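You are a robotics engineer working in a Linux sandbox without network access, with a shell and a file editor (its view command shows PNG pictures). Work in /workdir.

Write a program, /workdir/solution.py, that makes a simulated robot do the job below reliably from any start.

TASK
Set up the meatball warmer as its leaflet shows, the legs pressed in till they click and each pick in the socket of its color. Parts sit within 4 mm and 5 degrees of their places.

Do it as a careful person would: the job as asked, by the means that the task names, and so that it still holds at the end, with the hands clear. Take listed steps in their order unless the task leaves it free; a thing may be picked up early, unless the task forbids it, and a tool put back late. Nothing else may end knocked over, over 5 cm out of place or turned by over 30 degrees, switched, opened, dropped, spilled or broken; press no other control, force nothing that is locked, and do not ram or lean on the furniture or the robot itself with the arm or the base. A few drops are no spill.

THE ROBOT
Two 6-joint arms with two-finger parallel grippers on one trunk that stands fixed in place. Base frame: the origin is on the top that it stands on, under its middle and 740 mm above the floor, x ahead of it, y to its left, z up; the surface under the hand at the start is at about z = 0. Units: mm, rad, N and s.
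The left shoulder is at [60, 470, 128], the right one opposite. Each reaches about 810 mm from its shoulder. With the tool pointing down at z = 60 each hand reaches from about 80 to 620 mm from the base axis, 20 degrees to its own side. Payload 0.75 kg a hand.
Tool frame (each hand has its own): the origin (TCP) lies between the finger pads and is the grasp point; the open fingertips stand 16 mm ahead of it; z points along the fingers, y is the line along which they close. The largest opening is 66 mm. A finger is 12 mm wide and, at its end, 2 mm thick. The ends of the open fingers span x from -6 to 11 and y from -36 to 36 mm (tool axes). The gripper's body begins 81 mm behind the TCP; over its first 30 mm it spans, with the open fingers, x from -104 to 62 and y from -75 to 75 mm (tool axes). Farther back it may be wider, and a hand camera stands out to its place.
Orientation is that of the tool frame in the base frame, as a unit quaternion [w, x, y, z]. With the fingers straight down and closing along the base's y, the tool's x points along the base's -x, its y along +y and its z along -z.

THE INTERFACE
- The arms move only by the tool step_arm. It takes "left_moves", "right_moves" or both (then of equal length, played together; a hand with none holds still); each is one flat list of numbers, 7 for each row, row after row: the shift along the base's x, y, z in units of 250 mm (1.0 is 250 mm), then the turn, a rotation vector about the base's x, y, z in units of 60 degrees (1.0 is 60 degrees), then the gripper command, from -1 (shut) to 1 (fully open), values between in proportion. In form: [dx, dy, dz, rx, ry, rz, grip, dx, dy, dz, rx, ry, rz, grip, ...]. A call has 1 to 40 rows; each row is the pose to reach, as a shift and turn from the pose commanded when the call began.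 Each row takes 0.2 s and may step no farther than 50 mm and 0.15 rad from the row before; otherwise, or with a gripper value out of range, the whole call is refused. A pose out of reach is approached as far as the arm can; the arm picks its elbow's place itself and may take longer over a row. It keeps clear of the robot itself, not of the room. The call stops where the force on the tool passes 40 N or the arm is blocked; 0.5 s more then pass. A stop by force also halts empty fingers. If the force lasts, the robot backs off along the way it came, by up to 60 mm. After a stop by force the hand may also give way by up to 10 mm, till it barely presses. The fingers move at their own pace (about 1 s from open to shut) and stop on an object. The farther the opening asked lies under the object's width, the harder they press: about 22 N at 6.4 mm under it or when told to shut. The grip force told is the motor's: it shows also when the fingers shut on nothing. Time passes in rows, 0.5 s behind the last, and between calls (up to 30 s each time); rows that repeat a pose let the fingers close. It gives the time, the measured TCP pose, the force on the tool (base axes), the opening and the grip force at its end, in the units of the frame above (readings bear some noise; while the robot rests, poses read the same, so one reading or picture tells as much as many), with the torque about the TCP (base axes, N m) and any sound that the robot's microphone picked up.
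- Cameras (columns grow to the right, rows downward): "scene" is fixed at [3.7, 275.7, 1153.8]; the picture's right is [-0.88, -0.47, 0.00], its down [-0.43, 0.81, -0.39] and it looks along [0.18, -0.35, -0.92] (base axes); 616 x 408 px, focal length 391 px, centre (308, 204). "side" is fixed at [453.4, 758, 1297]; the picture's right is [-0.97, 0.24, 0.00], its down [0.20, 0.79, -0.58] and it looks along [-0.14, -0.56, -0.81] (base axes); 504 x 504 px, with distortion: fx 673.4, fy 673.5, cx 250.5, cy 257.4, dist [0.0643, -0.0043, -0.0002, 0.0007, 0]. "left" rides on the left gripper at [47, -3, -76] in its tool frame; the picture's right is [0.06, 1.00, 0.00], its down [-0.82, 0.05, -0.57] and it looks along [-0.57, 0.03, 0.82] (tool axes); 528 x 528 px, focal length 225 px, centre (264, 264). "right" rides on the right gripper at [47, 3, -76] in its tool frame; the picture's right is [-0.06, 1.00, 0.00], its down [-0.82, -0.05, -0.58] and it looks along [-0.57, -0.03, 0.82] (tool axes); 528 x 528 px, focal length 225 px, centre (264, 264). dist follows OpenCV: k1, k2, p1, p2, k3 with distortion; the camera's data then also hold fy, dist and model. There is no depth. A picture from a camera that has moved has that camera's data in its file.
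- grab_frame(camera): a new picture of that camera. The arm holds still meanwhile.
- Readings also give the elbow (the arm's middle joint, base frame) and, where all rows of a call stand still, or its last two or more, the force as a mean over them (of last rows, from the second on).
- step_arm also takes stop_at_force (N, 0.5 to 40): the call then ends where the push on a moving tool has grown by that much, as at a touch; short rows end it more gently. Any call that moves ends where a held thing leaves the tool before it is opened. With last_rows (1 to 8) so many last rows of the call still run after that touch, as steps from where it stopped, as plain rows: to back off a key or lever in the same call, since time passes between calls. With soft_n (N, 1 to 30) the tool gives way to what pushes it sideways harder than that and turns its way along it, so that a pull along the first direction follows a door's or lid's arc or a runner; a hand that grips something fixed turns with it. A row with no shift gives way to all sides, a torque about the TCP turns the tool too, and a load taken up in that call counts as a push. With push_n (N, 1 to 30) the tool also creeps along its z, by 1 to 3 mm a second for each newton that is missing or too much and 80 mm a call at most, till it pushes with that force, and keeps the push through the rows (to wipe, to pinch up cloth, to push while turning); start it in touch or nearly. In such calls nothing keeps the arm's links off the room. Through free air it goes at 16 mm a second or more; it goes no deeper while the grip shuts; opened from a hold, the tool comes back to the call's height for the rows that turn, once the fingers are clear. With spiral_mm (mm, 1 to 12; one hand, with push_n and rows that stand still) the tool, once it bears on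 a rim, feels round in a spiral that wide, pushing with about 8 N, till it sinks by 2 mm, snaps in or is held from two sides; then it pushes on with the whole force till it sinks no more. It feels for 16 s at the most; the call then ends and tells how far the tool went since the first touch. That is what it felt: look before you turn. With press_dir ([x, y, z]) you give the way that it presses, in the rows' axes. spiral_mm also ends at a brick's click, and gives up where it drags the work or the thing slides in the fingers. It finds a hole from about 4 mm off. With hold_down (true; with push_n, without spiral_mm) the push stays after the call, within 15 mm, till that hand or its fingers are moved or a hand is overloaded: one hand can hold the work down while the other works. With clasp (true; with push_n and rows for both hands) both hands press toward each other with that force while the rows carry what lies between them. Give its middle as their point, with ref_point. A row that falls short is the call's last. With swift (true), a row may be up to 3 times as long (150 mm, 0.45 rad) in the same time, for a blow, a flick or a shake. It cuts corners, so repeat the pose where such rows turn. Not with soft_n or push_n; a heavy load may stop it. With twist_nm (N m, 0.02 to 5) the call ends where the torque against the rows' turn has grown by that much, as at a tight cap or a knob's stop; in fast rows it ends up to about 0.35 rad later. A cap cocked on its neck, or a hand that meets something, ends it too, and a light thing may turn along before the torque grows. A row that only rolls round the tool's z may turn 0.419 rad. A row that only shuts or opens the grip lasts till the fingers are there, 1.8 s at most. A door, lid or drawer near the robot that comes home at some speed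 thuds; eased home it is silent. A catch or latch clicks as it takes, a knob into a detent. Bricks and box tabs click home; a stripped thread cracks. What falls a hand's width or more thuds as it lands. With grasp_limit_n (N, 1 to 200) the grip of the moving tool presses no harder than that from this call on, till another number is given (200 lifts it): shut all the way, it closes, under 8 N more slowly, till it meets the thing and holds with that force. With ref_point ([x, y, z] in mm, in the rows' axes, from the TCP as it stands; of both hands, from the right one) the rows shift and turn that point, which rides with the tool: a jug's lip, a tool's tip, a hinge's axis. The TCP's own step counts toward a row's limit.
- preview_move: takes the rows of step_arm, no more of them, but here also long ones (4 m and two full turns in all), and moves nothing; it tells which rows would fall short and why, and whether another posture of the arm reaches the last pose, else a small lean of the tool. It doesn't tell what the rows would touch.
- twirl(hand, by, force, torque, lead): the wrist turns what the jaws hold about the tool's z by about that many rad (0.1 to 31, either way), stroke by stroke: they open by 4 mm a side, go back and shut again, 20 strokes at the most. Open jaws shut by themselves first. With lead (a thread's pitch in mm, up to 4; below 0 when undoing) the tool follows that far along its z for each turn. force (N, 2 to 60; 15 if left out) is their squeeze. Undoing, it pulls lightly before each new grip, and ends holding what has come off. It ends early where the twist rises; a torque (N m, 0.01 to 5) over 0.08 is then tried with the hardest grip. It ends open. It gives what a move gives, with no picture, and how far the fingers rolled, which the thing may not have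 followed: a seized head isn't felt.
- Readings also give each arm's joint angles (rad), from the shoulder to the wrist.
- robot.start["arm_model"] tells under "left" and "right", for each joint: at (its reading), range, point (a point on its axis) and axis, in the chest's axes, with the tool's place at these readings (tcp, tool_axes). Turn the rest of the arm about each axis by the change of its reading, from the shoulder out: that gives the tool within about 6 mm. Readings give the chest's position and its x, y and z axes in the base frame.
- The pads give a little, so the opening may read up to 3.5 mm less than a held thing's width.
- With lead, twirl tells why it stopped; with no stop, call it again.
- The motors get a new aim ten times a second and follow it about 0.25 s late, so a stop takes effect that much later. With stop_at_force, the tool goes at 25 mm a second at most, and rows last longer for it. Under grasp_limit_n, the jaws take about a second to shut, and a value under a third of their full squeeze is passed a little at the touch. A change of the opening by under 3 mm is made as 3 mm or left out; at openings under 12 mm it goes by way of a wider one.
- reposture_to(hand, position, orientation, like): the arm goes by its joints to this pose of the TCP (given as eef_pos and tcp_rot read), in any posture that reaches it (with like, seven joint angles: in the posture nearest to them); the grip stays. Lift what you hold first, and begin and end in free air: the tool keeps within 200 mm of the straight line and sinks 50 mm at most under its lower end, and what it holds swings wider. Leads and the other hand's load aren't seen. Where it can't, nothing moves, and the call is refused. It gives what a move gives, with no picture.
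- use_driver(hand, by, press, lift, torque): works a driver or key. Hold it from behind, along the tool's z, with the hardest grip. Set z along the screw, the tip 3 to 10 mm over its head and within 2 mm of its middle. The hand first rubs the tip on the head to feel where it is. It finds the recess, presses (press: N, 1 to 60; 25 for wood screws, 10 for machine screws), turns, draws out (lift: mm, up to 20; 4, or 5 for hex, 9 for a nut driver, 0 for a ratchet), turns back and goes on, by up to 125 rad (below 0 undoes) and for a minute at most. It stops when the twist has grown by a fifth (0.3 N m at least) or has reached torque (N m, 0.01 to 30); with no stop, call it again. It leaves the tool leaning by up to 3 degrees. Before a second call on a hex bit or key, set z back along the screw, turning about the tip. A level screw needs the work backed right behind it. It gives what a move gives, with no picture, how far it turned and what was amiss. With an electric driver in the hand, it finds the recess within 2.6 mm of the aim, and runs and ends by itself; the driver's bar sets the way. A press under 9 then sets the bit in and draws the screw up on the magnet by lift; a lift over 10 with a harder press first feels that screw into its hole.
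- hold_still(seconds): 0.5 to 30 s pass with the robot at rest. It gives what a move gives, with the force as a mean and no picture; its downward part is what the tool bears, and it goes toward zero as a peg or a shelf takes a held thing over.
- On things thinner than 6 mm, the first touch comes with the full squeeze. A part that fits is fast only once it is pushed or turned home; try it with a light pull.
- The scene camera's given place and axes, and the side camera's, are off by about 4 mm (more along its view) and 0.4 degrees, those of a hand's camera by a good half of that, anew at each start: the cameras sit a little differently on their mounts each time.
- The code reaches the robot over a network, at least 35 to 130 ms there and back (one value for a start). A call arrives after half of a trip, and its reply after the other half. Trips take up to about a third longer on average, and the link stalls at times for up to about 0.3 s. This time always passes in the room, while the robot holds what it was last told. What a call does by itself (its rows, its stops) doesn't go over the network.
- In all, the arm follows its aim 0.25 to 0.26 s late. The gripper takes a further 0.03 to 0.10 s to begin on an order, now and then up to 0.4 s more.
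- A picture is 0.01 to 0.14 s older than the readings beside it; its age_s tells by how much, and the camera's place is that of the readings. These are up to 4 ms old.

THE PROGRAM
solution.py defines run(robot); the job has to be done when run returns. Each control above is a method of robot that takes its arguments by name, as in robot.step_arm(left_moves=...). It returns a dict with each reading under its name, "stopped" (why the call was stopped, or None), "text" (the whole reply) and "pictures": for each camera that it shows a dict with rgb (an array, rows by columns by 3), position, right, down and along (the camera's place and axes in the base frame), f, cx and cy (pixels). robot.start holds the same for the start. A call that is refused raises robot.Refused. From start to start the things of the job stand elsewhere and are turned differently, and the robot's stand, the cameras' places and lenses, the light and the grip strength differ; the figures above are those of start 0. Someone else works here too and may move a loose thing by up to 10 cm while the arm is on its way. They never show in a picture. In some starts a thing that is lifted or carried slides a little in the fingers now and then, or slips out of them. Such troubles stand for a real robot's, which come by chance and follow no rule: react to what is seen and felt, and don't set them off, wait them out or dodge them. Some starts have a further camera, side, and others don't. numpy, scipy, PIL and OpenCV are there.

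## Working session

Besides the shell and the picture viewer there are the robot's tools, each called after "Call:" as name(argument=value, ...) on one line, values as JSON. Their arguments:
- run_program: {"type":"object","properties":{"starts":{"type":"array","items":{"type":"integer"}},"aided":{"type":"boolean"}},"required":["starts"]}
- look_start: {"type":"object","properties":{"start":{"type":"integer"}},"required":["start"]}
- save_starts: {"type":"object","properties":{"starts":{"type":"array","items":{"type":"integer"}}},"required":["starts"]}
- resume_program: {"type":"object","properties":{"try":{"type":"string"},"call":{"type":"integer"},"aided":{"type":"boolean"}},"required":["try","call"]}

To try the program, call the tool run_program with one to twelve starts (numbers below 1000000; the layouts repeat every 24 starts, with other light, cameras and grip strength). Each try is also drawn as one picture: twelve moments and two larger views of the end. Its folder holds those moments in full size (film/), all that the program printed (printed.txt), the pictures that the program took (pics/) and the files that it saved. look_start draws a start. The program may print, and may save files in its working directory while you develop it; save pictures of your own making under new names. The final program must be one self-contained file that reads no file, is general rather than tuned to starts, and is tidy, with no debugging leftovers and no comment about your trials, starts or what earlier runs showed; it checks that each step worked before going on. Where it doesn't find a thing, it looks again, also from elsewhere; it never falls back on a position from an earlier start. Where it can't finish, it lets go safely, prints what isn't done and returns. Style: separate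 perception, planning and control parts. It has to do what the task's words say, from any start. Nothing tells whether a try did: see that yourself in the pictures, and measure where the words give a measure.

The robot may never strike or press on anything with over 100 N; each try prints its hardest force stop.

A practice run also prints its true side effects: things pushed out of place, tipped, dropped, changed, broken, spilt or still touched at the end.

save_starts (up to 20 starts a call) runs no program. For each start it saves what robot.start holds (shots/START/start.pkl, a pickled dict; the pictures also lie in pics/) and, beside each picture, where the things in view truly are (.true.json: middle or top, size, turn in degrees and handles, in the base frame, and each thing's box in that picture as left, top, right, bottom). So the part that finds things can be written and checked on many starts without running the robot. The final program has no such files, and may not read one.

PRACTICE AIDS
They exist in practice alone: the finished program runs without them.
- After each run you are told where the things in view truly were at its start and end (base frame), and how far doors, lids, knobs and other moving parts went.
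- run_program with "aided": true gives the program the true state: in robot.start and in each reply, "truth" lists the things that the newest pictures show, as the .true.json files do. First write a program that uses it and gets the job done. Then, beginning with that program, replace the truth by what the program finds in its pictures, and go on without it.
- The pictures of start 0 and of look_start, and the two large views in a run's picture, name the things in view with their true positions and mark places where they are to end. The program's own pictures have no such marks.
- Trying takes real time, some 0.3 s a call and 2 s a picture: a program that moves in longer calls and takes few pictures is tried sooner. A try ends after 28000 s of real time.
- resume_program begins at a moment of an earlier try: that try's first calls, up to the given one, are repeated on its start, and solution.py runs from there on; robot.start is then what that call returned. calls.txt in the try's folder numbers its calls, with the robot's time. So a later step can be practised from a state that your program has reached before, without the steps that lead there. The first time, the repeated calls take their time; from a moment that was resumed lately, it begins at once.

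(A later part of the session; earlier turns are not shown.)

```bash
cd /workdir && cat src/c_vision.py
```

```text
# --------------------------------------------------------------------------------------------
# Perception: pictures and model fitting
# --------------------------------------------------------------------------------------------

def camera_pose(picture):
    """Where a picture's camera is said to be."""
    u, _, v = np.linalg.svd(np.array([picture["right"], picture["down"], picture["along"]], float).T)
    return pose(picture["position"], u @ v)


class View:
    """A picture with the pose of its camera and the part of it that is free to use."""
    DIRECTIONS = 8

    def __init__(self, picture, camera=None):
        self.camera = camera_pose(picture) if camera is None else camera
        self.focal = np.array([picture["f"], picture.get("fy", picture["f"])])
        self.centre = np.array([picture["cx"], picture["cy"]]) - 0.5
        self.distortion = picture.get("dist")
        self.tone = cv2.GaussianBlur(np.sqrt(np.asarray(picture["rgb"], np.float32) + 8), (0, 0), 0.7)
        self.free = np.zeros(self.tone.shape[:2], np.uint8)
        self.free[3:-3, 3:-3] = 1
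        self.grey = np.ones(3)
        self.blockers = []
        self.side = self.joints = self.tool = None     # of the arm that carries the camera
        self.correction = pose()                       # from where the arm was thought to be
        self._edge_maps = None

    def correct(self, correction):
        self.camera, self.tool, self.correction = (correction @ frame for frame in
                                                   (self.camera, self.tool, self.correction))

    def project(self, points):
        local = (np.asarray(points, float) - self.camera[:3, 3]) @ self.camera[:3, :3]
        flat = local[..., :2] / np.maximum(local[..., 2:], 1e-3)
        if self.distortion is not None:
            square = (flat * flat).sum(-1, keepdims=True)
            flat = flat * (1 + self.distortion[0] * square + self.distortion[1] * square**2)
        return np.clip(flat * self.focal + self.centre, -5000, 5000)

    def index(self, pixels):
        height, width = self.free.shape
        whole = np.rint(pixels).astype(int)
        return np.clip(whole[..., 1], 0, height - 1), np.clip(whole[..., 0], 0, width - 1)

    def sees(self, points):
        """Which points lie in the free part of the picture, behind none of the known things."""
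        seen = self.free[self.index(self.project(points))] > 0
        eye = self.camera[:3, 3]
        rays = unit(points - eye)
        for shape, frame in self.blockers if seen.any() else []:
            middle = apply(frame, shape.centre) - eye
            if middle @ middle - (rays @ middle).max()**2 < (shape.radius + 2)**2:
                back = inverse(frame)
                seen &= ~shape.hides(apply(back, points), apply(back, eye), -0.8)
        return seen

    def mask_fingers(self, opening):
        for side in (-1, 1):
            tip = [[10, -1, 17], [-3, -1, 17], [-29, 5, -53], [17, 19, -20], [-29, 30, -53], [23, 30, -40]]
            root = [[x, y, z] for x in (-28, 26) for y in (6, 45) for z in (-45, -70)]
            for corners in (tip, root):
                points = apply(self.tool, (np.array(corners) + [0, opening / 2, 0]) * [1, side, 1])
                cv2.fillConvexPoly(self.free, cv2.convexHull(self.project(points).astype(np.int32)), 0)

    def colours(self, points):
        """The colours at these points, as shares of those of the board's grey top."""
        return (np.maximum(self.tone[self.index(self.project(points))]**2 - 8, 0) + 3) / self.grey

    def tones(self, pixels):
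        """The smoothed picture, read at a table of points between its pixels."""
        pixels = pixels.astype(np.float32)
        return cv2.remap(self.tone, pixels[..., 0], pixels[..., 1], cv2.INTER_CUBIC, borderMode=cv2.BORDER_REPLICATE)

    def edge_maps(self):
        """Per direction, how near each pixel is to an edge that runs across it, from 0 to 255."""
        if self._edge_maps is None:
            soft = cv2.GaussianBlur(self.tone, (0, 0), 0.8)
            across, down = cv2.Sobel(soft, -1, 1, 0) / 8, cv2.Sobel(soft, -1, 0, 1) / 8
            maps = []
            for angle in np.arange(self.DIRECTIONS) * np.pi / self.DIRECTIONS:
                slope = np.linalg.norm(across * float(np.cos(angle)) + down * float(np.sin(angle)), axis=2)
                near = cv2.dilate(slope**2 / (slope**2 + 0.1), np.ones((2, 2)))
                maps.append(cv2.GaussianBlur(near, (0, 0), 1.3) * self.free)
            self._edge_maps = np.rint(255 * np.array(maps)).astype(np.uint8)
        return self._edge_maps

    def outline(self, shape, frame):
        """A shape's edge samples with their pixels and their normals in the picture."""
        samples = shape.edges(apply(inverse(frame), self.camera[:3, 3]))
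        points = apply(frame, samples[:, :3])
        pixels = self.project(points)
        tangents = unit(self.project(points + 0.1 * samples[:, 3:6] @ frame[:3, :3].T) - pixels)
        return samples, pixels, np.c_[-tangents[:, 1], tangents[:, 0]]

    def match(self, shape, frame, reach):
        """For each sample in sight, the likeliest edge within reach pixels along its normal."""
        samples, pixels, normals = self.outline(shape, frame)
        seen = self.sees(apply(frame, samples[:, :3]))
        samples, pixels, normals = samples[seen], pixels[seen], normals[seen]
        if not seen.any():
            return Matches(self, samples[:, :3], pixels, normals, np.zeros(0), np.zeros(0))
        steps = np.arange(-reach - 0.5, reach + 0.6, 0.5)
        lines, tangents = pixels[:, None] + steps[:, None] * normals[:, None], normals[:, None, ::-1] * [1, -1]
        profile = sum(self.tones(lines + aside * tangents) for aside in (-1, 0, 1)) / 3
        steps, slope = steps[1:-1], profile[:, 2:] - profile[:, :-2]
        strength = np.where(samples[:, 6:] * slope.sum(2) > 0, 0, np.linalg.norm(slope, axis=2))
        peak = np.zeros(strength.shape, bool)
        peak[:, 1:-1] = (strength[:, 1:-1] >= strength[:, :-2]) & (strength[:, 1:-1] > strength[:, 2:])
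        merit = peak * strength / (strength + 1) * np.exp(-(steps / reach)**2)
        row, best = np.arange(len(merit)), np.clip(merit.argmax(1), 1, len(steps) - 2)
        before, at, after = (strength[row, best + k] for k in (-1, 0, 1))
        miss = steps[best] + 0.25 * np.clip((before - after) / (before - 2 * at + after - 1e-9), -1, 1)
        weight = peak[row, best] * at**2 / (at**2 + 0.2)
        return Matches(self, samples[:, :3], pixels + miss[:, None] * normals, normals, weight, miss)


@dataclass
class Matches:
    view: View
    points: np.ndarray
    pixels: np.ndarray
    normals: np.ndarray
    weights: np.ndarray
    misses: np.ndarray

    def linearise(self, frame):
        """Misses in pixels, and how they change with a twist of the frame."""
        points = apply(frame, self.points)
        pixels = self.view.project(points)
        slope = np.stack([((self.view.project(points + 0.05 * axis) - pixels) * self.normals).sum(1) / 0.05
                          for axis in frame[:3, :3].T], axis=1)
        return ((pixels - self.pixels) * self.normals).sum(1), np.c_[slope, np.cross(self.points, slope)]


@dataclass
class Fit:
    frame: np.ndarray
    score: float              # the share of the edges in sight that were found
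    information: np.ndarray


def spread(shift, turn):
    """A covariance of twists from standard deviations in mm and in degrees."""
    return np.diag(np.r_[np.broadcast_to(shift, 3), np.broadcast_to(turn, 3) * DEG]**2)


def about(pivot, twists):
    """Twists of a frame, from twists given in a pivot frame that rides on it."""
    shifts, turns = twists[:, :3] @ pivot[:3, :3].T, twists[:, 3:] @ pivot[:3, :3].T
    return np.c_[shifts + np.cross(pivot[:3, 3], turns), turns]


def refine(views, shape, frame, prior, covariance, reaches=(5, 3, 2, 2)):
    """Moves a shape onto the edges near it, held back by a prior pose."""
    stiffness = np.linalg.inv(covariance)
    information = np.zeros((6, 6))
    for reach in reaches:
        matches = [view.match(shape, frame, reach) for view in views]
        for _ in range(3):
            miss, slope = (np.concatenate(parts) for parts in zip(*(m.linearise(frame) for m in matches)))
            weight = np.concatenate([m.weights for m in matches]) / (1 + (4 * miss / reach)**2) * 4 / reach
            information = slope.T @ (weight[:, None] * slope)
            pull = slope.T @ (weight * miss) + stiffness @ to_twist(inverse(prior) @ frame)
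            frame = frame @ from_twist(-np.linalg.solve(information + stiffness, pull))
    matches = [view.match(shape, frame, 2) for view in views]
    seen = sum(len(m.weights) for m in matches)
    found = sum((m.weights * np.exp(-m.misses**2)).sum() for m in matches)
    return Fit(frame, found / (seen + 4), information)


def rough_scores(views, shape, frame, twists):
    """How well a shape lies on edges at many poses near one frame."""
    if len(twists) > 2000:
        return np.concatenate([rough_scores(views, shape, frame, half) for half in np.array_split(twists, 2)])
    turns = Rotation.from_rotvec(twists[:, 3:]).as_matrix()
    total, count = np.zeros(len(twists)), np.zeros(len(twists))
    expected = 0
    for view in views:
        samples, _, normals = view.outline(shape, frame)
        keep = np.linspace(0, len(samples) - 1, min(len(samples), 160)).astype(int)
        direction = np.rint(heading(normals[keep].T) / np.pi * view.DIRECTIONS).astype(int) % view.DIRECTIONS
        points = samples[keep, :3] @ turns.transpose(0, 2, 1) + twists[:, None, :3]
        index = view.index(view.project(apply(frame, points)))
        total += view.edge_maps()[(direction, *index)].sum(1) / 255
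        count += view.free[index].sum(1)
        expected += len(keep)
    return total / (count + 0.15 * expected)


def track(views, shape, prior, covariance, tries=1500, starts=4, pivot=pose()):
    """The best fit of a shape within the given uncertainty round a pose."""
    random = np.random.default_rng(0)
    root = about(pivot, np.linalg.cholesky(covariance).T)
    covariance = root.T @ root
    twists = random.normal(size=(tries, 6)) @ root
    for scale in (0.35, 0.15, 0):
        best = twists[np.argsort(-rough_scores(views, shape, prior, twists))[:16]]
        twists = np.repeat(best, 30, axis=0) + scale * random.normal(size=(480, 6)) @ root
    frames = [prior] + [prior @ from_twist(twist) for twist in best[::16 // starts]]
    fits = [refine(views, shape, frame, prior, covariance) for frame in frames]
    stiffness = np.linalg.inv(covariance)

    def merit(fit):
        away = to_twist(inverse(prior) @ fit.frame)
        return fit.score - 0.002 * away @ stiffness @ away
    return max(fits, key=merit)


def tip_pixel(view, frame):
    """Where a pick's thin shaft ends in a picture, looked for along the line that it is thought to lie on."""
    heights = np.arange(60, -60, -0.5)
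    axis = apply(frame, np.outer(heights, UP))
    aside = unit(np.cross(frame[:3, 2], axis[0] - view.camera[:3, 3]))

    def ridge(stray):
        offsets = np.array([-2.1, -0.6, 0, 0.6, 2.1])[:, None] + stray * (1 - heights / 90)
        left, *inner, right = view.tones(view.project(axis + offsets[..., None] * aside))
        contrast = np.maximum(((inner - left) * (inner - right)).sum(-1), 0).max(0)
        return contrast / (contrast + 0.4)

    shaft = max(map(ridge, np.arange(-2.5, 2.6, 0.25)), key=lambda values: values[heights > 0].sum())
    ends = np.convolve(shaft, np.r_[np.full(6, -0.7 / 6), np.full(50, 1 / 50)], "valid")
    tips = heights[50:50 + len(ends)] + 2.5
    best = np.argmax(ends - 0.25 * tips**2 / (tips**2 + 36))
    return view.project(apply(frame, UP * tips[best] * (ends[best] > 0.55)))


# --------------------------------------------------------------------------------------------
# Perception: calibration of the arms against the board
# --------------------------------------------------------------------------------------------

class Calibration:
    """The board's pose and the errors of both arms, from all hand pictures of the board.

    The unknowns are the board's x, y and yaw and, for each arm, six joint offsets, a shift of the
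    hand and a turn of the camera on it.
    """
    ARM_SPREAD = np.r_[np.array([1.2, 0.4, 0.4, 3, 3, 3]) * DEG, 0.7, 0.7, 0.7, np.full(3, 0.15 * DEG)]
    SPREAD = np.r_[10, 10, 1.5 * DEG, ARM_SPREAD, ARM_SPREAD]
    SLICES = {"left": slice(3, 15), "right": slice(15, 27)}
    NOISE = spread(0.25, 0.07)

    def __init__(self, mounts):
        self.said_mounts, self.mounts = dict(mounts), dict(mounts)
        self.prior, self.values = np.zeros(len(self.SPREAD)), np.zeros(len(self.SPREAD))
        self.covariance = np.diag(self.SPREAD**2)
        self.sightings = []

    def expect_board(self, board):
        self.prior[:3] = self.values[:3] = *board[:2, 3], heading(board[:, 0])

    def fit_mount(self, side, pictures, readings):
        """Finds where the camera sits on the hand from the open fingers in its pictures."""
        said = from_twist(np.mean([to_twist(inverse(tool) @ camera_pose(picture))
                                   for picture, tool in zip(pictures, readings)], axis=0))
        fingers = track([View(picture, said) for picture in pictures], finger_shape(MAX_OPENING), pose(),
                        spread(3, 0.02), starts=2)
        self.said_mounts[side], self.mounts[side] = said, inverse(fingers.frame) @ said

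    def view(self, side, picture, opening):
        """A hand camera's picture at its true pose."""
        joints = solve_joints(side, camera_pose(picture) @ inverse(self.said_mounts[side]))
        view = View(picture, self.camera(side, joints))
        view.side, view.joints, view.tool = side, joints, self.tool(side, joints)
        view.mask_fingers(opening)
        return view

    def learn(self, view):
        """Looks for the board in a hand camera's view and, if it is there, learns from it."""
        fit = track([view], BOARD, self.board(), self._board_uncertainty(view.side, view.joints), tries=4000)
        if fit.score > 0.5:
            self._add(view.side, view.joints, inverse(view.camera) @ fit.frame, fit.information)
        return fit.score > 0.5

    def board(self, values=None):
        x, y, yaw = (self.values if values is None else values)[:3]
        return pose([x, y, 0], rot_z(yaw))

    def tool(self, side, joints, values=None):
        """The true pose of the tool at these joint readings."""
        errors = (self.values if values is None else values)[self.SLICES[side]]
        return forward(side, joints + errors[:6]) @ pose(errors[6:9])

    def joints(self, side, tool):
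        """The joint readings at which the tool truly has this pose."""
        errors = self.values[self.SLICES[side]]
        return solve_joints(side, tool @ pose(-errors[6:9])) - errors[:6]

    def camera(self, side, joints, values=None):
        errors = (self.values if values is None else values)[self.SLICES[side]]
        return self.tool(side, joints, values) @ self.mounts[side] @ pose(axes=rotation(errors[9:]))

    def _board_uncertainty(self, side, joints):
        """The covariance of where the board appears to a hand camera."""
        def appears(values):
            return inverse(self.camera(side, joints, values)) @ self.board(values)
        back = inverse(appears(self.values))
        slope = np.array([to_twist(back @ appears(self.values + step)) / step.sum()
                          for step in np.diag(self.SPREAD * 1e-3)]).T
        return slope @ self.covariance @ slope.T + 4 * self.NOISE

    def _add(self, side, joints, seen, information):
        """Takes in the board's pose as seen in a camera's frame."""
        error = np.linalg.inv(information + 1e-6 * np.eye(6)) + self.NOISE
        self.sightings.append((side, joints, inverse(seen), np.linalg.cholesky(np.linalg.inv(error)).T))
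        result = least_squares(self._misses, self.values, x_scale=self.SPREAD, loss="soft_l1", f_scale=2.5,
                               max_nfev=8)
        self.values, self.covariance = result.x, np.linalg.inv(result.jac.T @ result.jac)

    def _misses(self, values):
        board = self.board(values)
        misses = [weight @ to_twist(back @ inverse(self.camera(side, joints, values)) @ board)
                  for side, joints, back, weight in self.sightings]
        return np.concatenate([(values - self.prior) / self.SPREAD, *misses])
```

```bash
cd /workdir && cat src/d_scene.py
```

```text
# --------------------------------------------------------------------------------------------
# Perception: what is where
# --------------------------------------------------------------------------------------------

@dataclass(eq=False)
class Colour:
    """Ranges of hue (degrees), saturation and brightness (the board's top has 1)."""
    name: str
    hue: tuple = (-40, 320)
    saturation: tuple = (0, 1)
    brightness: tuple = (0.4, 9)

    def fits(self, colours):
        hsv = cv2.cvtColor(colours.reshape(1, -1, 3).astype(np.float32), cv2.COLOR_RGB2HSV)[0]
        hsv[:, 0] = (hsv[:, 0] + 40) % 360 - 40
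        low, high = np.array([self.hue, self.saturation, self.brightness]).T
        return ((hsv >= low) & (hsv <= high)).all(1).reshape(colours.shape[:-1])

    def share(self, views, points):
        """For sets of points, the share of their sightings that have this colour."""
        hits, seen = 0, 0.25 * points.shape[-2]
        for view in views:
            free = view.free[view.index(view.project(points))] > 0
            hits, seen = hits + (self.fits(view.colours(points)) & free).sum(-1), seen + free.sum(-1)
        return hits / seen


RED = Colour("red", (-12, 11), (0.33, 1))
PALETTE = [RED, Colour("orange", (13, 28), (0.5, 1), (1.2, 9)), Colour("yellow", (37, 60), (0.42, 1)),
           Colour("green", (95, 145), (0.2, 1)), Colour("blue", (205, 245), (0.25, 1)),
           Colour("white", saturation=(0, 0.18), brightness=(1.85, 9))]
BROWN = Colour("brown", (12, 28), (0.56, 1), (0.3, 9))
WAX = Colour("cream", (15, 70), (0.04, 0.25), (1.4, 9))
ENAMEL = Colour("cream", (25, 60), (0.1, 0.38), (0.7, 9))
DARK = Colour("dark", saturation=(0, 0.3), brightness=(0.25, 1.1))

UPRIGHT = pose()


def lying(height):
    return pose([0, 0, height], rot_y(90 * DEG))


def axis_points(bottom, top):
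    return np.c_[np.zeros((9, 2)), np.roll(np.linspace(bottom, top, 9), -4)]


@dataclass(eq=False)
class Kind:
    name: str
    shape: Shape
    symmetry: int          # how many turns about its axis leave it the same; 0 if it is round
    patch: np.ndarray      # points that show its colour
    halo: np.ndarray       # points round them that don't
    rests: tuple           # how it can lie on level ground, the likeliest way first

    def alike(self, frame):
        """The poses that can't be told from this one."""
        return [turned(frame, angle) for angle in np.arange(0, 360, 360 / (self.symmetry or 24)) * DEG]


CUPS = Kind("candle cup", CUP, 0, disc_points(12, (5, 15), 6), disc_points(12, (33,)), (UPRIGHT,))
TEA_LIGHTS = Kind("tea light", TEA_LIGHT, 0, disc_points(20.6, (6, 14), 6), disc_points(20.6, (28,)), (UPRIGHT,))
LEGS = Kind("leg", LEG, 0, axis_points(16, 52), disc_points(34, (15,)), (UPRIGHT, lying(7.3)))
RINGS = Kind("pot ring", RING, 3, disc_points(9, (51,), 16), disc_points(9, (30, 72)), (UPRIGHT,))
POTS = Kind("pot", POT, 2, disc_points(68, (25, 49)), disc_points(68, (66,)), (UPRIGHT,))
LIDS = Kind("lid", LID, 0, disc_points(12, (40, 53)), disc_points(9, (68,)), (UPRIGHT,))
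PICKS = Kind("pick", PICK, 4, axis_points(80, 120), np.r_[disc_points(100, (14,), 6), [[0, 0, 66], [0, 0, 133]]],
             (lying(5.7),))


@dataclass(eq=False)
class Part:
    kind: Kind
    colour: Colour
    frame: np.ndarray = None     # None while its place is not known
    placed: bool = False
    guesses: list = field(default_factory=list)        # poses near which to look for it once it is lost
    mishaps: Counter = field(default_factory=Counter)  # per grasp

    def __str__(self):
        return f"{self.colour.name} {self.kind.name}" if self.kind is PICKS else self.kind.name

    @property
    def centre(self):
        return apply(self.frame, self.kind.shape.centre)


TABLE = Shape(boxes=[((-300, -900, -50), (900, 900, 0))])
BOARD_SOLID = Shape(tubes=[(*seat, 24.4, 26.5, BOARD_TOP, 24.3) for seat in CUP_SEATS],
                    boxes=[((*-BOARD_HALF, 0), (*BOARD_HALF, BOARD_TOP))])
SOCKETS = Shape(tubes=BOARD.tubes)
TRAY_SOLID = Shape(boxes=[((*-TRAY_HALF, 0), (*TRAY_HALF, TRAY_TOP)),
                          ((TRAY_HALF[0] - 6, -TRAY_HALF[1], 0), (*TRAY_HALF, 24))])
# The leaflet and the walls, in the board's frame.
RIGHT_WALL = -624.0
LEAFLET = Shape(boxes=[((200, -215, 0), (350, 215, 480))])
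ROBOT_BODY = Shape(tubes=[(0, 0, 0, 60, 0, 900)] + [(x, y, 0, radius, 0, top) for x, y, _ in SHOULDERS.values()
                                                    for radius, top in ((92, 45), (65, 170))])
WALLS = Shape(boxes=[((-900, -900, 0), (900, RIGHT_WALL, 900)), ((380, -900, 0), (900, 900, 900))])
UNSURVEYED = Shape(boxes=[((0, -700, 0), (700, 700, 95))])


def best_fit(fits):
    """Of pairs of a pose and its merit, the best."""
    return max(fits, key=lambda fit: fit[1])


def fit_flat(views, shape, outline, centre, places):
    """The best fit of a level thing, tried at places (x, y, degrees) round a frame."""
    twists = np.c_[places[:, :2], np.zeros((len(places), 3)), places[:, 2] * DEG]
    best = twists[np.argsort(-rough_scores(views, outline, centre, twists))[:12]]
    fits = [refine(views, shape, frame, frame, spread([8, 8, 0.1], [0.01, 0.01, 3]), (3, 2, 2))
            for frame in (centre @ from_twist(twist) for twist in best)]
    return max(fits, key=lambda fit: fit.score)


def find_board(view):
    """The board's rough pose, from a picture of the whole table."""
    return fit_flat([view], BOARD, Shape(BOARD.lines[:4]), pose([330, 0, 0]),
                    grid((-120, 120, 6), (-220, 220, 6), (-12, 13, 3)))


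def find_tray(views, board, outward):
    """The tray on one side of the board."""
    return fit_flat(views, TRAY, TRAY, board @ pose([0, 300 * outward, 0]),
                    grid((-60, 61, 4), (-60, 61, 4), (-8, 9, 1.5)))


def board_grey(views, board):
    """The colour that the board's bare top has in one camera's views."""
    points = apply(board, [[x, y, BOARD_TOP] for x in (-45, -25, 40, 70) for y in (-85, -70, 70, 85)])
    return np.median(np.vstack([(view.colours(points) * view.grey)[view.sees(points)] for view in views]), axis=0)


def socket_colours(views, board):
    """Which colour of the palette each pick socket has."""
    tops = [apply(board, disc_points(PICK_SOCKET_TOP, (6.5,)) + [*seat, 0]) for seat in PICK_SEATS]
    shares = np.array([colour.share(views, np.array(tops)) for colour in PALETTE])
    return {PALETTE[row]: PICK_SEATS[column] for row, column in zip(*linear_sum_assignment(-shares))}


class Scene:
    """What is known of the table."""
    PLACES = grid((40, 600, 4), (-640, 640, 4))
    LEAST_MERIT, GOOD_MERIT, SURE_MERIT = 0.3, 0.4, 0.52

    def __init__(self, calibration):
        self.calibration = calibration
        self.trays = []
        self.parts = ([Part(POTS, ENAMEL), Part(LIDS, RED), Part(RINGS, DARK)]
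                      + [Part(kind, colour) for kind, colour in [(CUPS, BROWN), (TEA_LIGHTS, WAX)] * 2]
                      + [Part(LEGS, DARK) for _ in LEG_SEATS] + [Part(PICKS, colour) for colour in PALETTE])

    @property
    def board(self):
        return self.calibration.board()

    def others(self, without=None):
        return [(part.kind.shape, part.frame) for part in self.parts
                if part is not without and part.frame is not None]

    def obstacles(self, without=None):
        return ([(shape, self.board) for shape in (BOARD_SOLID, SOCKETS, LEAFLET, WALLS)]
                + [(shape, pose()) for shape in (TABLE, ROBOT_BODY)]
                + ([(TRAY_SOLID, tray) for tray in self.trays] or [(UNSURVEYED, pose())]) + self.others(without))

    def ground(self, places):
        """The height of the table, a tray or the board at these places."""
        heights = np.zeros(len(places))
        for frame, half, top in [(self.board, BOARD_HALF, BOARD_TOP)] + [(t, TRAY_HALF, TRAY_TOP) for t in self.trays]:
            heights[(np.abs((places - frame[:2, 3]) @ frame[:2, :2]) < half).all(1)] = top
        return heights

    def on_the_flat(self, kind, frame, margin):
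        """Whether a part is wholly over the table or wholly over a tray."""
        outline = apply(frame, kind.shape.skin)[:, :2]
        heights = self.ground(np.vstack([outline + step for step in spread_round(margin, 4)]))
        return heights.min() == heights.max() < BOARD_TOP

    def at_rest(self, kind, frame):
        """The nearest pose in which a part lies level on the ground."""
        up, rest = max(((option[:3, :3] @ rest[2, :3], rest) for option in kind.alike(frame) for rest in kind.rests),
                       key=lambda option: option[0][2])
        mark = apply(frame, kind.patch[0])
        height = self.ground(mark[None, :2])[0] + apply(rest, kind.patch[0])[2]
        return pose([*mark[:2], height], swing(up, UP)) @ shifted(frame, -mark)

    def settled(self, part, frame, reach, step):
        """The poses in which a level part would lie lowest on what is under it, at each of the places near by."""
        shape = part.kind.shape
        middle = apply(frame, shape.centre)
        half = reach + shape.radius + 4
        tops = np.zeros((int(half) + 2,) * 2)        # a height map, in cells of 2 mm
        for thing, where in [(BOARD_SOLID, self.board), (SOCKETS, self.board), *self.others(part),
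                             *((TRAY_SOLID, tray) for tray in self.trays)]:
            points = apply(where, thing.surface) - [*middle[:2], 0]
            points = points[np.abs(points[:, :2]).max(1) < half]
            np.maximum.at(tops, tuple(((points[:, :2] + half) / 2).astype(int).T), points[:, 2])
        tops = cv2.morphologyEx(tops, cv2.MORPH_CLOSE, np.ones((3, 3)))
        tilts = Rotation.from_rotvec(grid((-42, 43, 3), (-42, 43, 3), (0, 1, 1)) * DEG).as_matrix()
        body = np.r_[shape.skin, np.random.default_rng(0).permutation(shape.surface)[:500]]
        body = (apply(frame, body) - middle) @ tilts.transpose(0, 2, 1)
        cells = ((body[..., :2] + half) / 2).astype(int) @ [len(tops), 1]
        frames = []
        for shift in grid(*[(-reach, reach + 1, step)] * 2):
            heights = (tops.take(cells + int(shift // 2 @ [len(tops), 1])) - body[..., 2]).max(1)
            frames.append(pose([*(middle[:2] + shift), heights.min()], tilts[heights.argmin()])
                          @ shifted(frame, -middle))
        return frames

    def register(self, view, held=()):
        """Corrects the pose of a view from over the board by what it shows of the board."""
        view.blockers = self.others() + list(held)
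        fit = track([view], BOARD, self.board, spread(0.7, 0.2), tries=400, starts=2,
                    pivot=inverse(self.board) @ view.tool)
        if fit.score > 0.4:
            view.correct(self.board @ inverse(fit.frame))

    def measure(self, part, views, frame, doubt, pivot=None):
        """Fits a part near a pose; gives the fitted pose and the share of its edges that showed.

        The doubt is about the pivot, or else about the part's centre in the base's axes.
        """
        self._block(views, part)
        shape = part.kind.shape
        fit = track(views, shape, frame, doubt, tries=800, starts=2,
                    pivot=pose(shape.centre, frame[:3, :3].T) if pivot is None else pivot)
        return fit.frame, fit.score

    def identify(self, part, views, rough):
        """Like measure, for a part whose pose is known only roughly."""
        kind, shape = part.kind, part.kind.shape
        turn = 5 if shape.radius > 50 else 7
        leans = np.array([np.r_[0, 0, 0, *lean, 0] for lean in spread_round(2.5 * turn * DEG, 8)])
        seeds = [rough @ from_twist(twist) for twist in about(pose(shape.centre), leans)]
        self._block(views, part)
        seeds = [rough] + self._likeliest(shape, views, seeds)[:2]
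        frame, merit = best_fit(self.measure(part, views, seed, spread(3.5, turn)) for seed in seeds)
        if not self.on_the_flat(kind, frame, 5):
            seeds = self._likeliest(shape, views, self.settled(part, self.at_rest(kind, frame), 2, 2))[:2]
            frame, merit = best_fit([(frame, merit)] + [self.measure(part, views, seed, spread(2, 3)) for seed in seeds])
        if kind.symmetry and tilt_of(frame) < 1:
            half = np.pi / kind.symmetry
            frame = max((turned(frame, angle) for angle in np.arange(-half, half, 3 * DEG)),
                        key=lambda option: rough_scores(views, shape, option, np.zeros((1, 6)))[0])
            frame, merit = self.measure(part, views, frame, spread(2, 2))
        if tilt_of(frame) > 1 or self.on_the_flat(kind, frame, 1):
            doubt = spread([3, 3, 0.7], [0.05, 0.05, turn])
            level = best_fit(self.measure(part, views, self.at_rest(kind, seed), doubt) for seed in (rough, frame))
            if level[1] > merit - 0.08:
                return level
        return frame, merit

    def follow_in_hand(self, part, view, frame, pads, by_tip):
        """Like measure, for a part that may have slid between the fingers' pads or turned about them."""
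        def pivoted(x, y):
            return pads @ pose(axes=rotation([x * DEG, y * DEG, 0])) @ inverse(pads) @ frame

        def fitted(seed, shift, turn):
            return self.measure(part, [view], seed, spread(shift, turn), inverse(seed) @ pads)

        # A pick turns in line with the camera, where only its tip shows by how much.
        pitch = 0.3 if part.kind is PICKS else 6
        if by_tip and view.sees(frame[None, :3, 3])[0]:
            tip = tip_pixel(view, frame)
            frame = min((pivoted(0, turn) for turn in np.arange(-30, 30, 0.25)),
                        key=lambda option: np.linalg.norm(view.project(option[:3, 3]) - tip))
        kept = fitted(frame, [0.7, 0.4, 0.7], [0.8, min(pitch, 1.2), 0.8])
        slid = [] if by_tip else [fitted(frame, [3, 0.6, 3], [2, pitch, 2])]
        if part.kind is not PICKS and max(kept[1], slid[0][1]) < self.GOOD_MERIT:
            seeds = [pivoted(*turn) for turn in grid((-30, 31, 6), (-30, 31, 6))]
            slid += [fitted(seed, 3, 4) for seed in self._likeliest(part.kind.shape, [view], seeds)[:4]]
        return best_fit([kept] + [fit for fit in slid if fit[1] > max(kept[1] + 0.04, self.GOOD_MERIT)])

    def search(self, part, views, rests):
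        """Looks for a part all over the table; gives its pose, or None."""
        return self._best_of(part, views, self._suspects(part, views, self.PLACES, rests))

    def search_round(self, part, views, point):
        """Looks for a part that was moved from a point or fell there; gives its pose, or None."""
        places = point[:2] + grid((-140, 141, 4), (-140, 141, 4))
        return self._best_of(part, views, chain(part.guesses, self._suspects(part, views, places, part.kind.rests),
                                                self._tumbled(part, views, point)))

    def still_there(self, part, views):
        """Whether a part shows where it is thought to be; true also where it is out of sight."""
        views = self.showing(part, views, part.frame)
        return not views or self.measure(part, views, part.frame, spread(1.2, 1.2))[1] > self.LEAST_MERIT

    def refresh(self, views, beside):
        """Looks for the loose parts beside one, if they are no longer where they were."""
        for part in self.parts:
            if (part is not beside and not part.placed and part.frame is not None
                    and np.linalg.norm(part.centre - beside.centre) < 200 and not self.still_there(part, views)):
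                frame = self.search_round(part, views, part.centre)
                part.frame = part.frame if frame is None else frame

    def colour_share(self, part, views, frame):
        """How much of a part shows its colour; the sides of a standing pick are too shaded to tell."""
        if part.kind is PICKS and tilt_of(frame) < 1:
            return 1.0
        return part.colour.share(views, apply(frame, part.kind.patch))

    def showing(self, part, views, frame):
        """The views that have a good part of it in sight from nearby, the nearest first."""
        def distance(view):
            return np.linalg.norm(points[0] - view.camera[:3, 3])

        self._block(views, part)
        points = apply(frame, part.kind.patch)
        return sorted((view for view in views if distance(view) < 480 and view.sees(points).mean() > 0.5), key=distance)

    def _block(self, views, part):
        for view in views:
            view.blockers = self.others(part) + [(SOCKETS, self.board)]

    def _vacant(self, part, frame):
        """Whether the part could be there, without reaching into anything."""
        points = apply(frame, np.r_[part.kind.patch, part.kind.shape.skin])
        centre = apply(frame, part.kind.shape.centre)
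        return all((shape.distance(apply(inverse(other), points)) < -depth).mean() < 0.08
                   and np.linalg.norm(apply(other, shape.centre) - centre) > 5
                   for things, depth in ((self.others(part), 1.5), (self.obstacles(part), 6))
                   for shape, other in things)

    def _best_of(self, part, views, candidates):
        found = [(None, self.LEAST_MERIT)]
        for rough in candidates:
            near = self.showing(part, views, rough)[:4]
            frame, merit = self.identify(part, near, rough) if near else (rough, 0)
            if self._vacant(part, frame):
                support = min(1, len(self.showing(part, views, frame)) / 2)
                found.append((frame, merit * support * np.sqrt(self.colour_share(part, near, frame))))
                if found[-1][1] > self.SURE_MERIT and self.on_the_flat(part.kind, frame, 1):
                    break
        return best_fit(found)[0]

    def _suspects(self, part, views, places, rests):
        """The poses on level ground at which the part's colour and edges show best."""
        for rest in rests:
            options = sorted(self._colour_spots(part, views, places, rest), key=lambda option: -option[1])
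            options = list(islice(((frame, contrast) for frame, contrast in options if contrast > 0.15
                                   and self._vacant(part, frame) and self.showing(part, views, frame)), 30))
            if options:
                yield from self._likeliest(part.kind.shape, views, *zip(*options))[:4]

    def _colour_spots(self, part, views, places, rest):
        """Poses at which the part's colour stands out from what is round it, each with that contrast."""
        patch, halo = apply(rest, part.kind.patch), apply(rest, part.kind.halo)
        marks = np.c_[places, self.ground(places) + patch[0, 2]]
        marks = marks[part.colour.share(views, marks[:, None]) > 0.3]
        for shape, frame in self.obstacles(part):
            marks = marks[shape.distance(apply(inverse(frame), marks)) > 24 * (shape is LEAFLET)]
        headings = np.arange(0, 360, 360 if rest is UPRIGHT else 15) * DEG
        for angle in headings if len(marks) else []:
            inside, outside = (marks[:, None] + (points - patch[0]) @ rot_z(angle).T for points in (patch, halo))
            contrast = part.colour.share(views, inside) - 0.6 * part.colour.share(views, outside)
            for _ in range(4 + 36 // len(headings)):
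                best = contrast.argmax()
                yield pose(marks[best], rot_z(angle)) @ shifted(rest, -patch[0]), contrast[best]
                contrast[np.linalg.norm(marks - marks[best], axis=1) < 16] = -1

    def _tumbled(self, part, views, point):
        """The likeliest poses of a part that has come to lie on the things round a point."""
        kind, rest = part.kind, part.kind.rests[-1]
        centred = shifted(rest, -apply(rest, kind.shape.centre))
        headings = np.arange(0, 360 / (kind.symmetry or 24) if rest is UPRIGHT else 360, 15) * DEG
        frames = np.array([frame for angle in headings
                           for frame in self.settled(part, pose(point, rot_z(angle)) @ centred, 60, 6)])
        shares = part.colour.share(views, np.array([apply(frame, kind.patch) for frame in frames]))
        best = np.argsort(-shares)[:min(2500, (shares > 0.4).sum())]
        yield from self._likeliest(kind.shape, views, frames[best], shares[best], 50)[:4]

    @staticmethod
    def _likeliest(shape, views, frames, weights=1, tries=200):
        """The frames, in the order of how well the shape lies on edges near them."""
        twists = about(pose(shape.centre), np.random.default_rng(0).normal(size=(tries, 6)) @ spread(3, 5)**0.5)
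        scores = np.array([rough_scores(views, shape, frame, twists).max() for frame in frames]) * weights
        return [frames[index] for index in np.argsort(-scores)]
```

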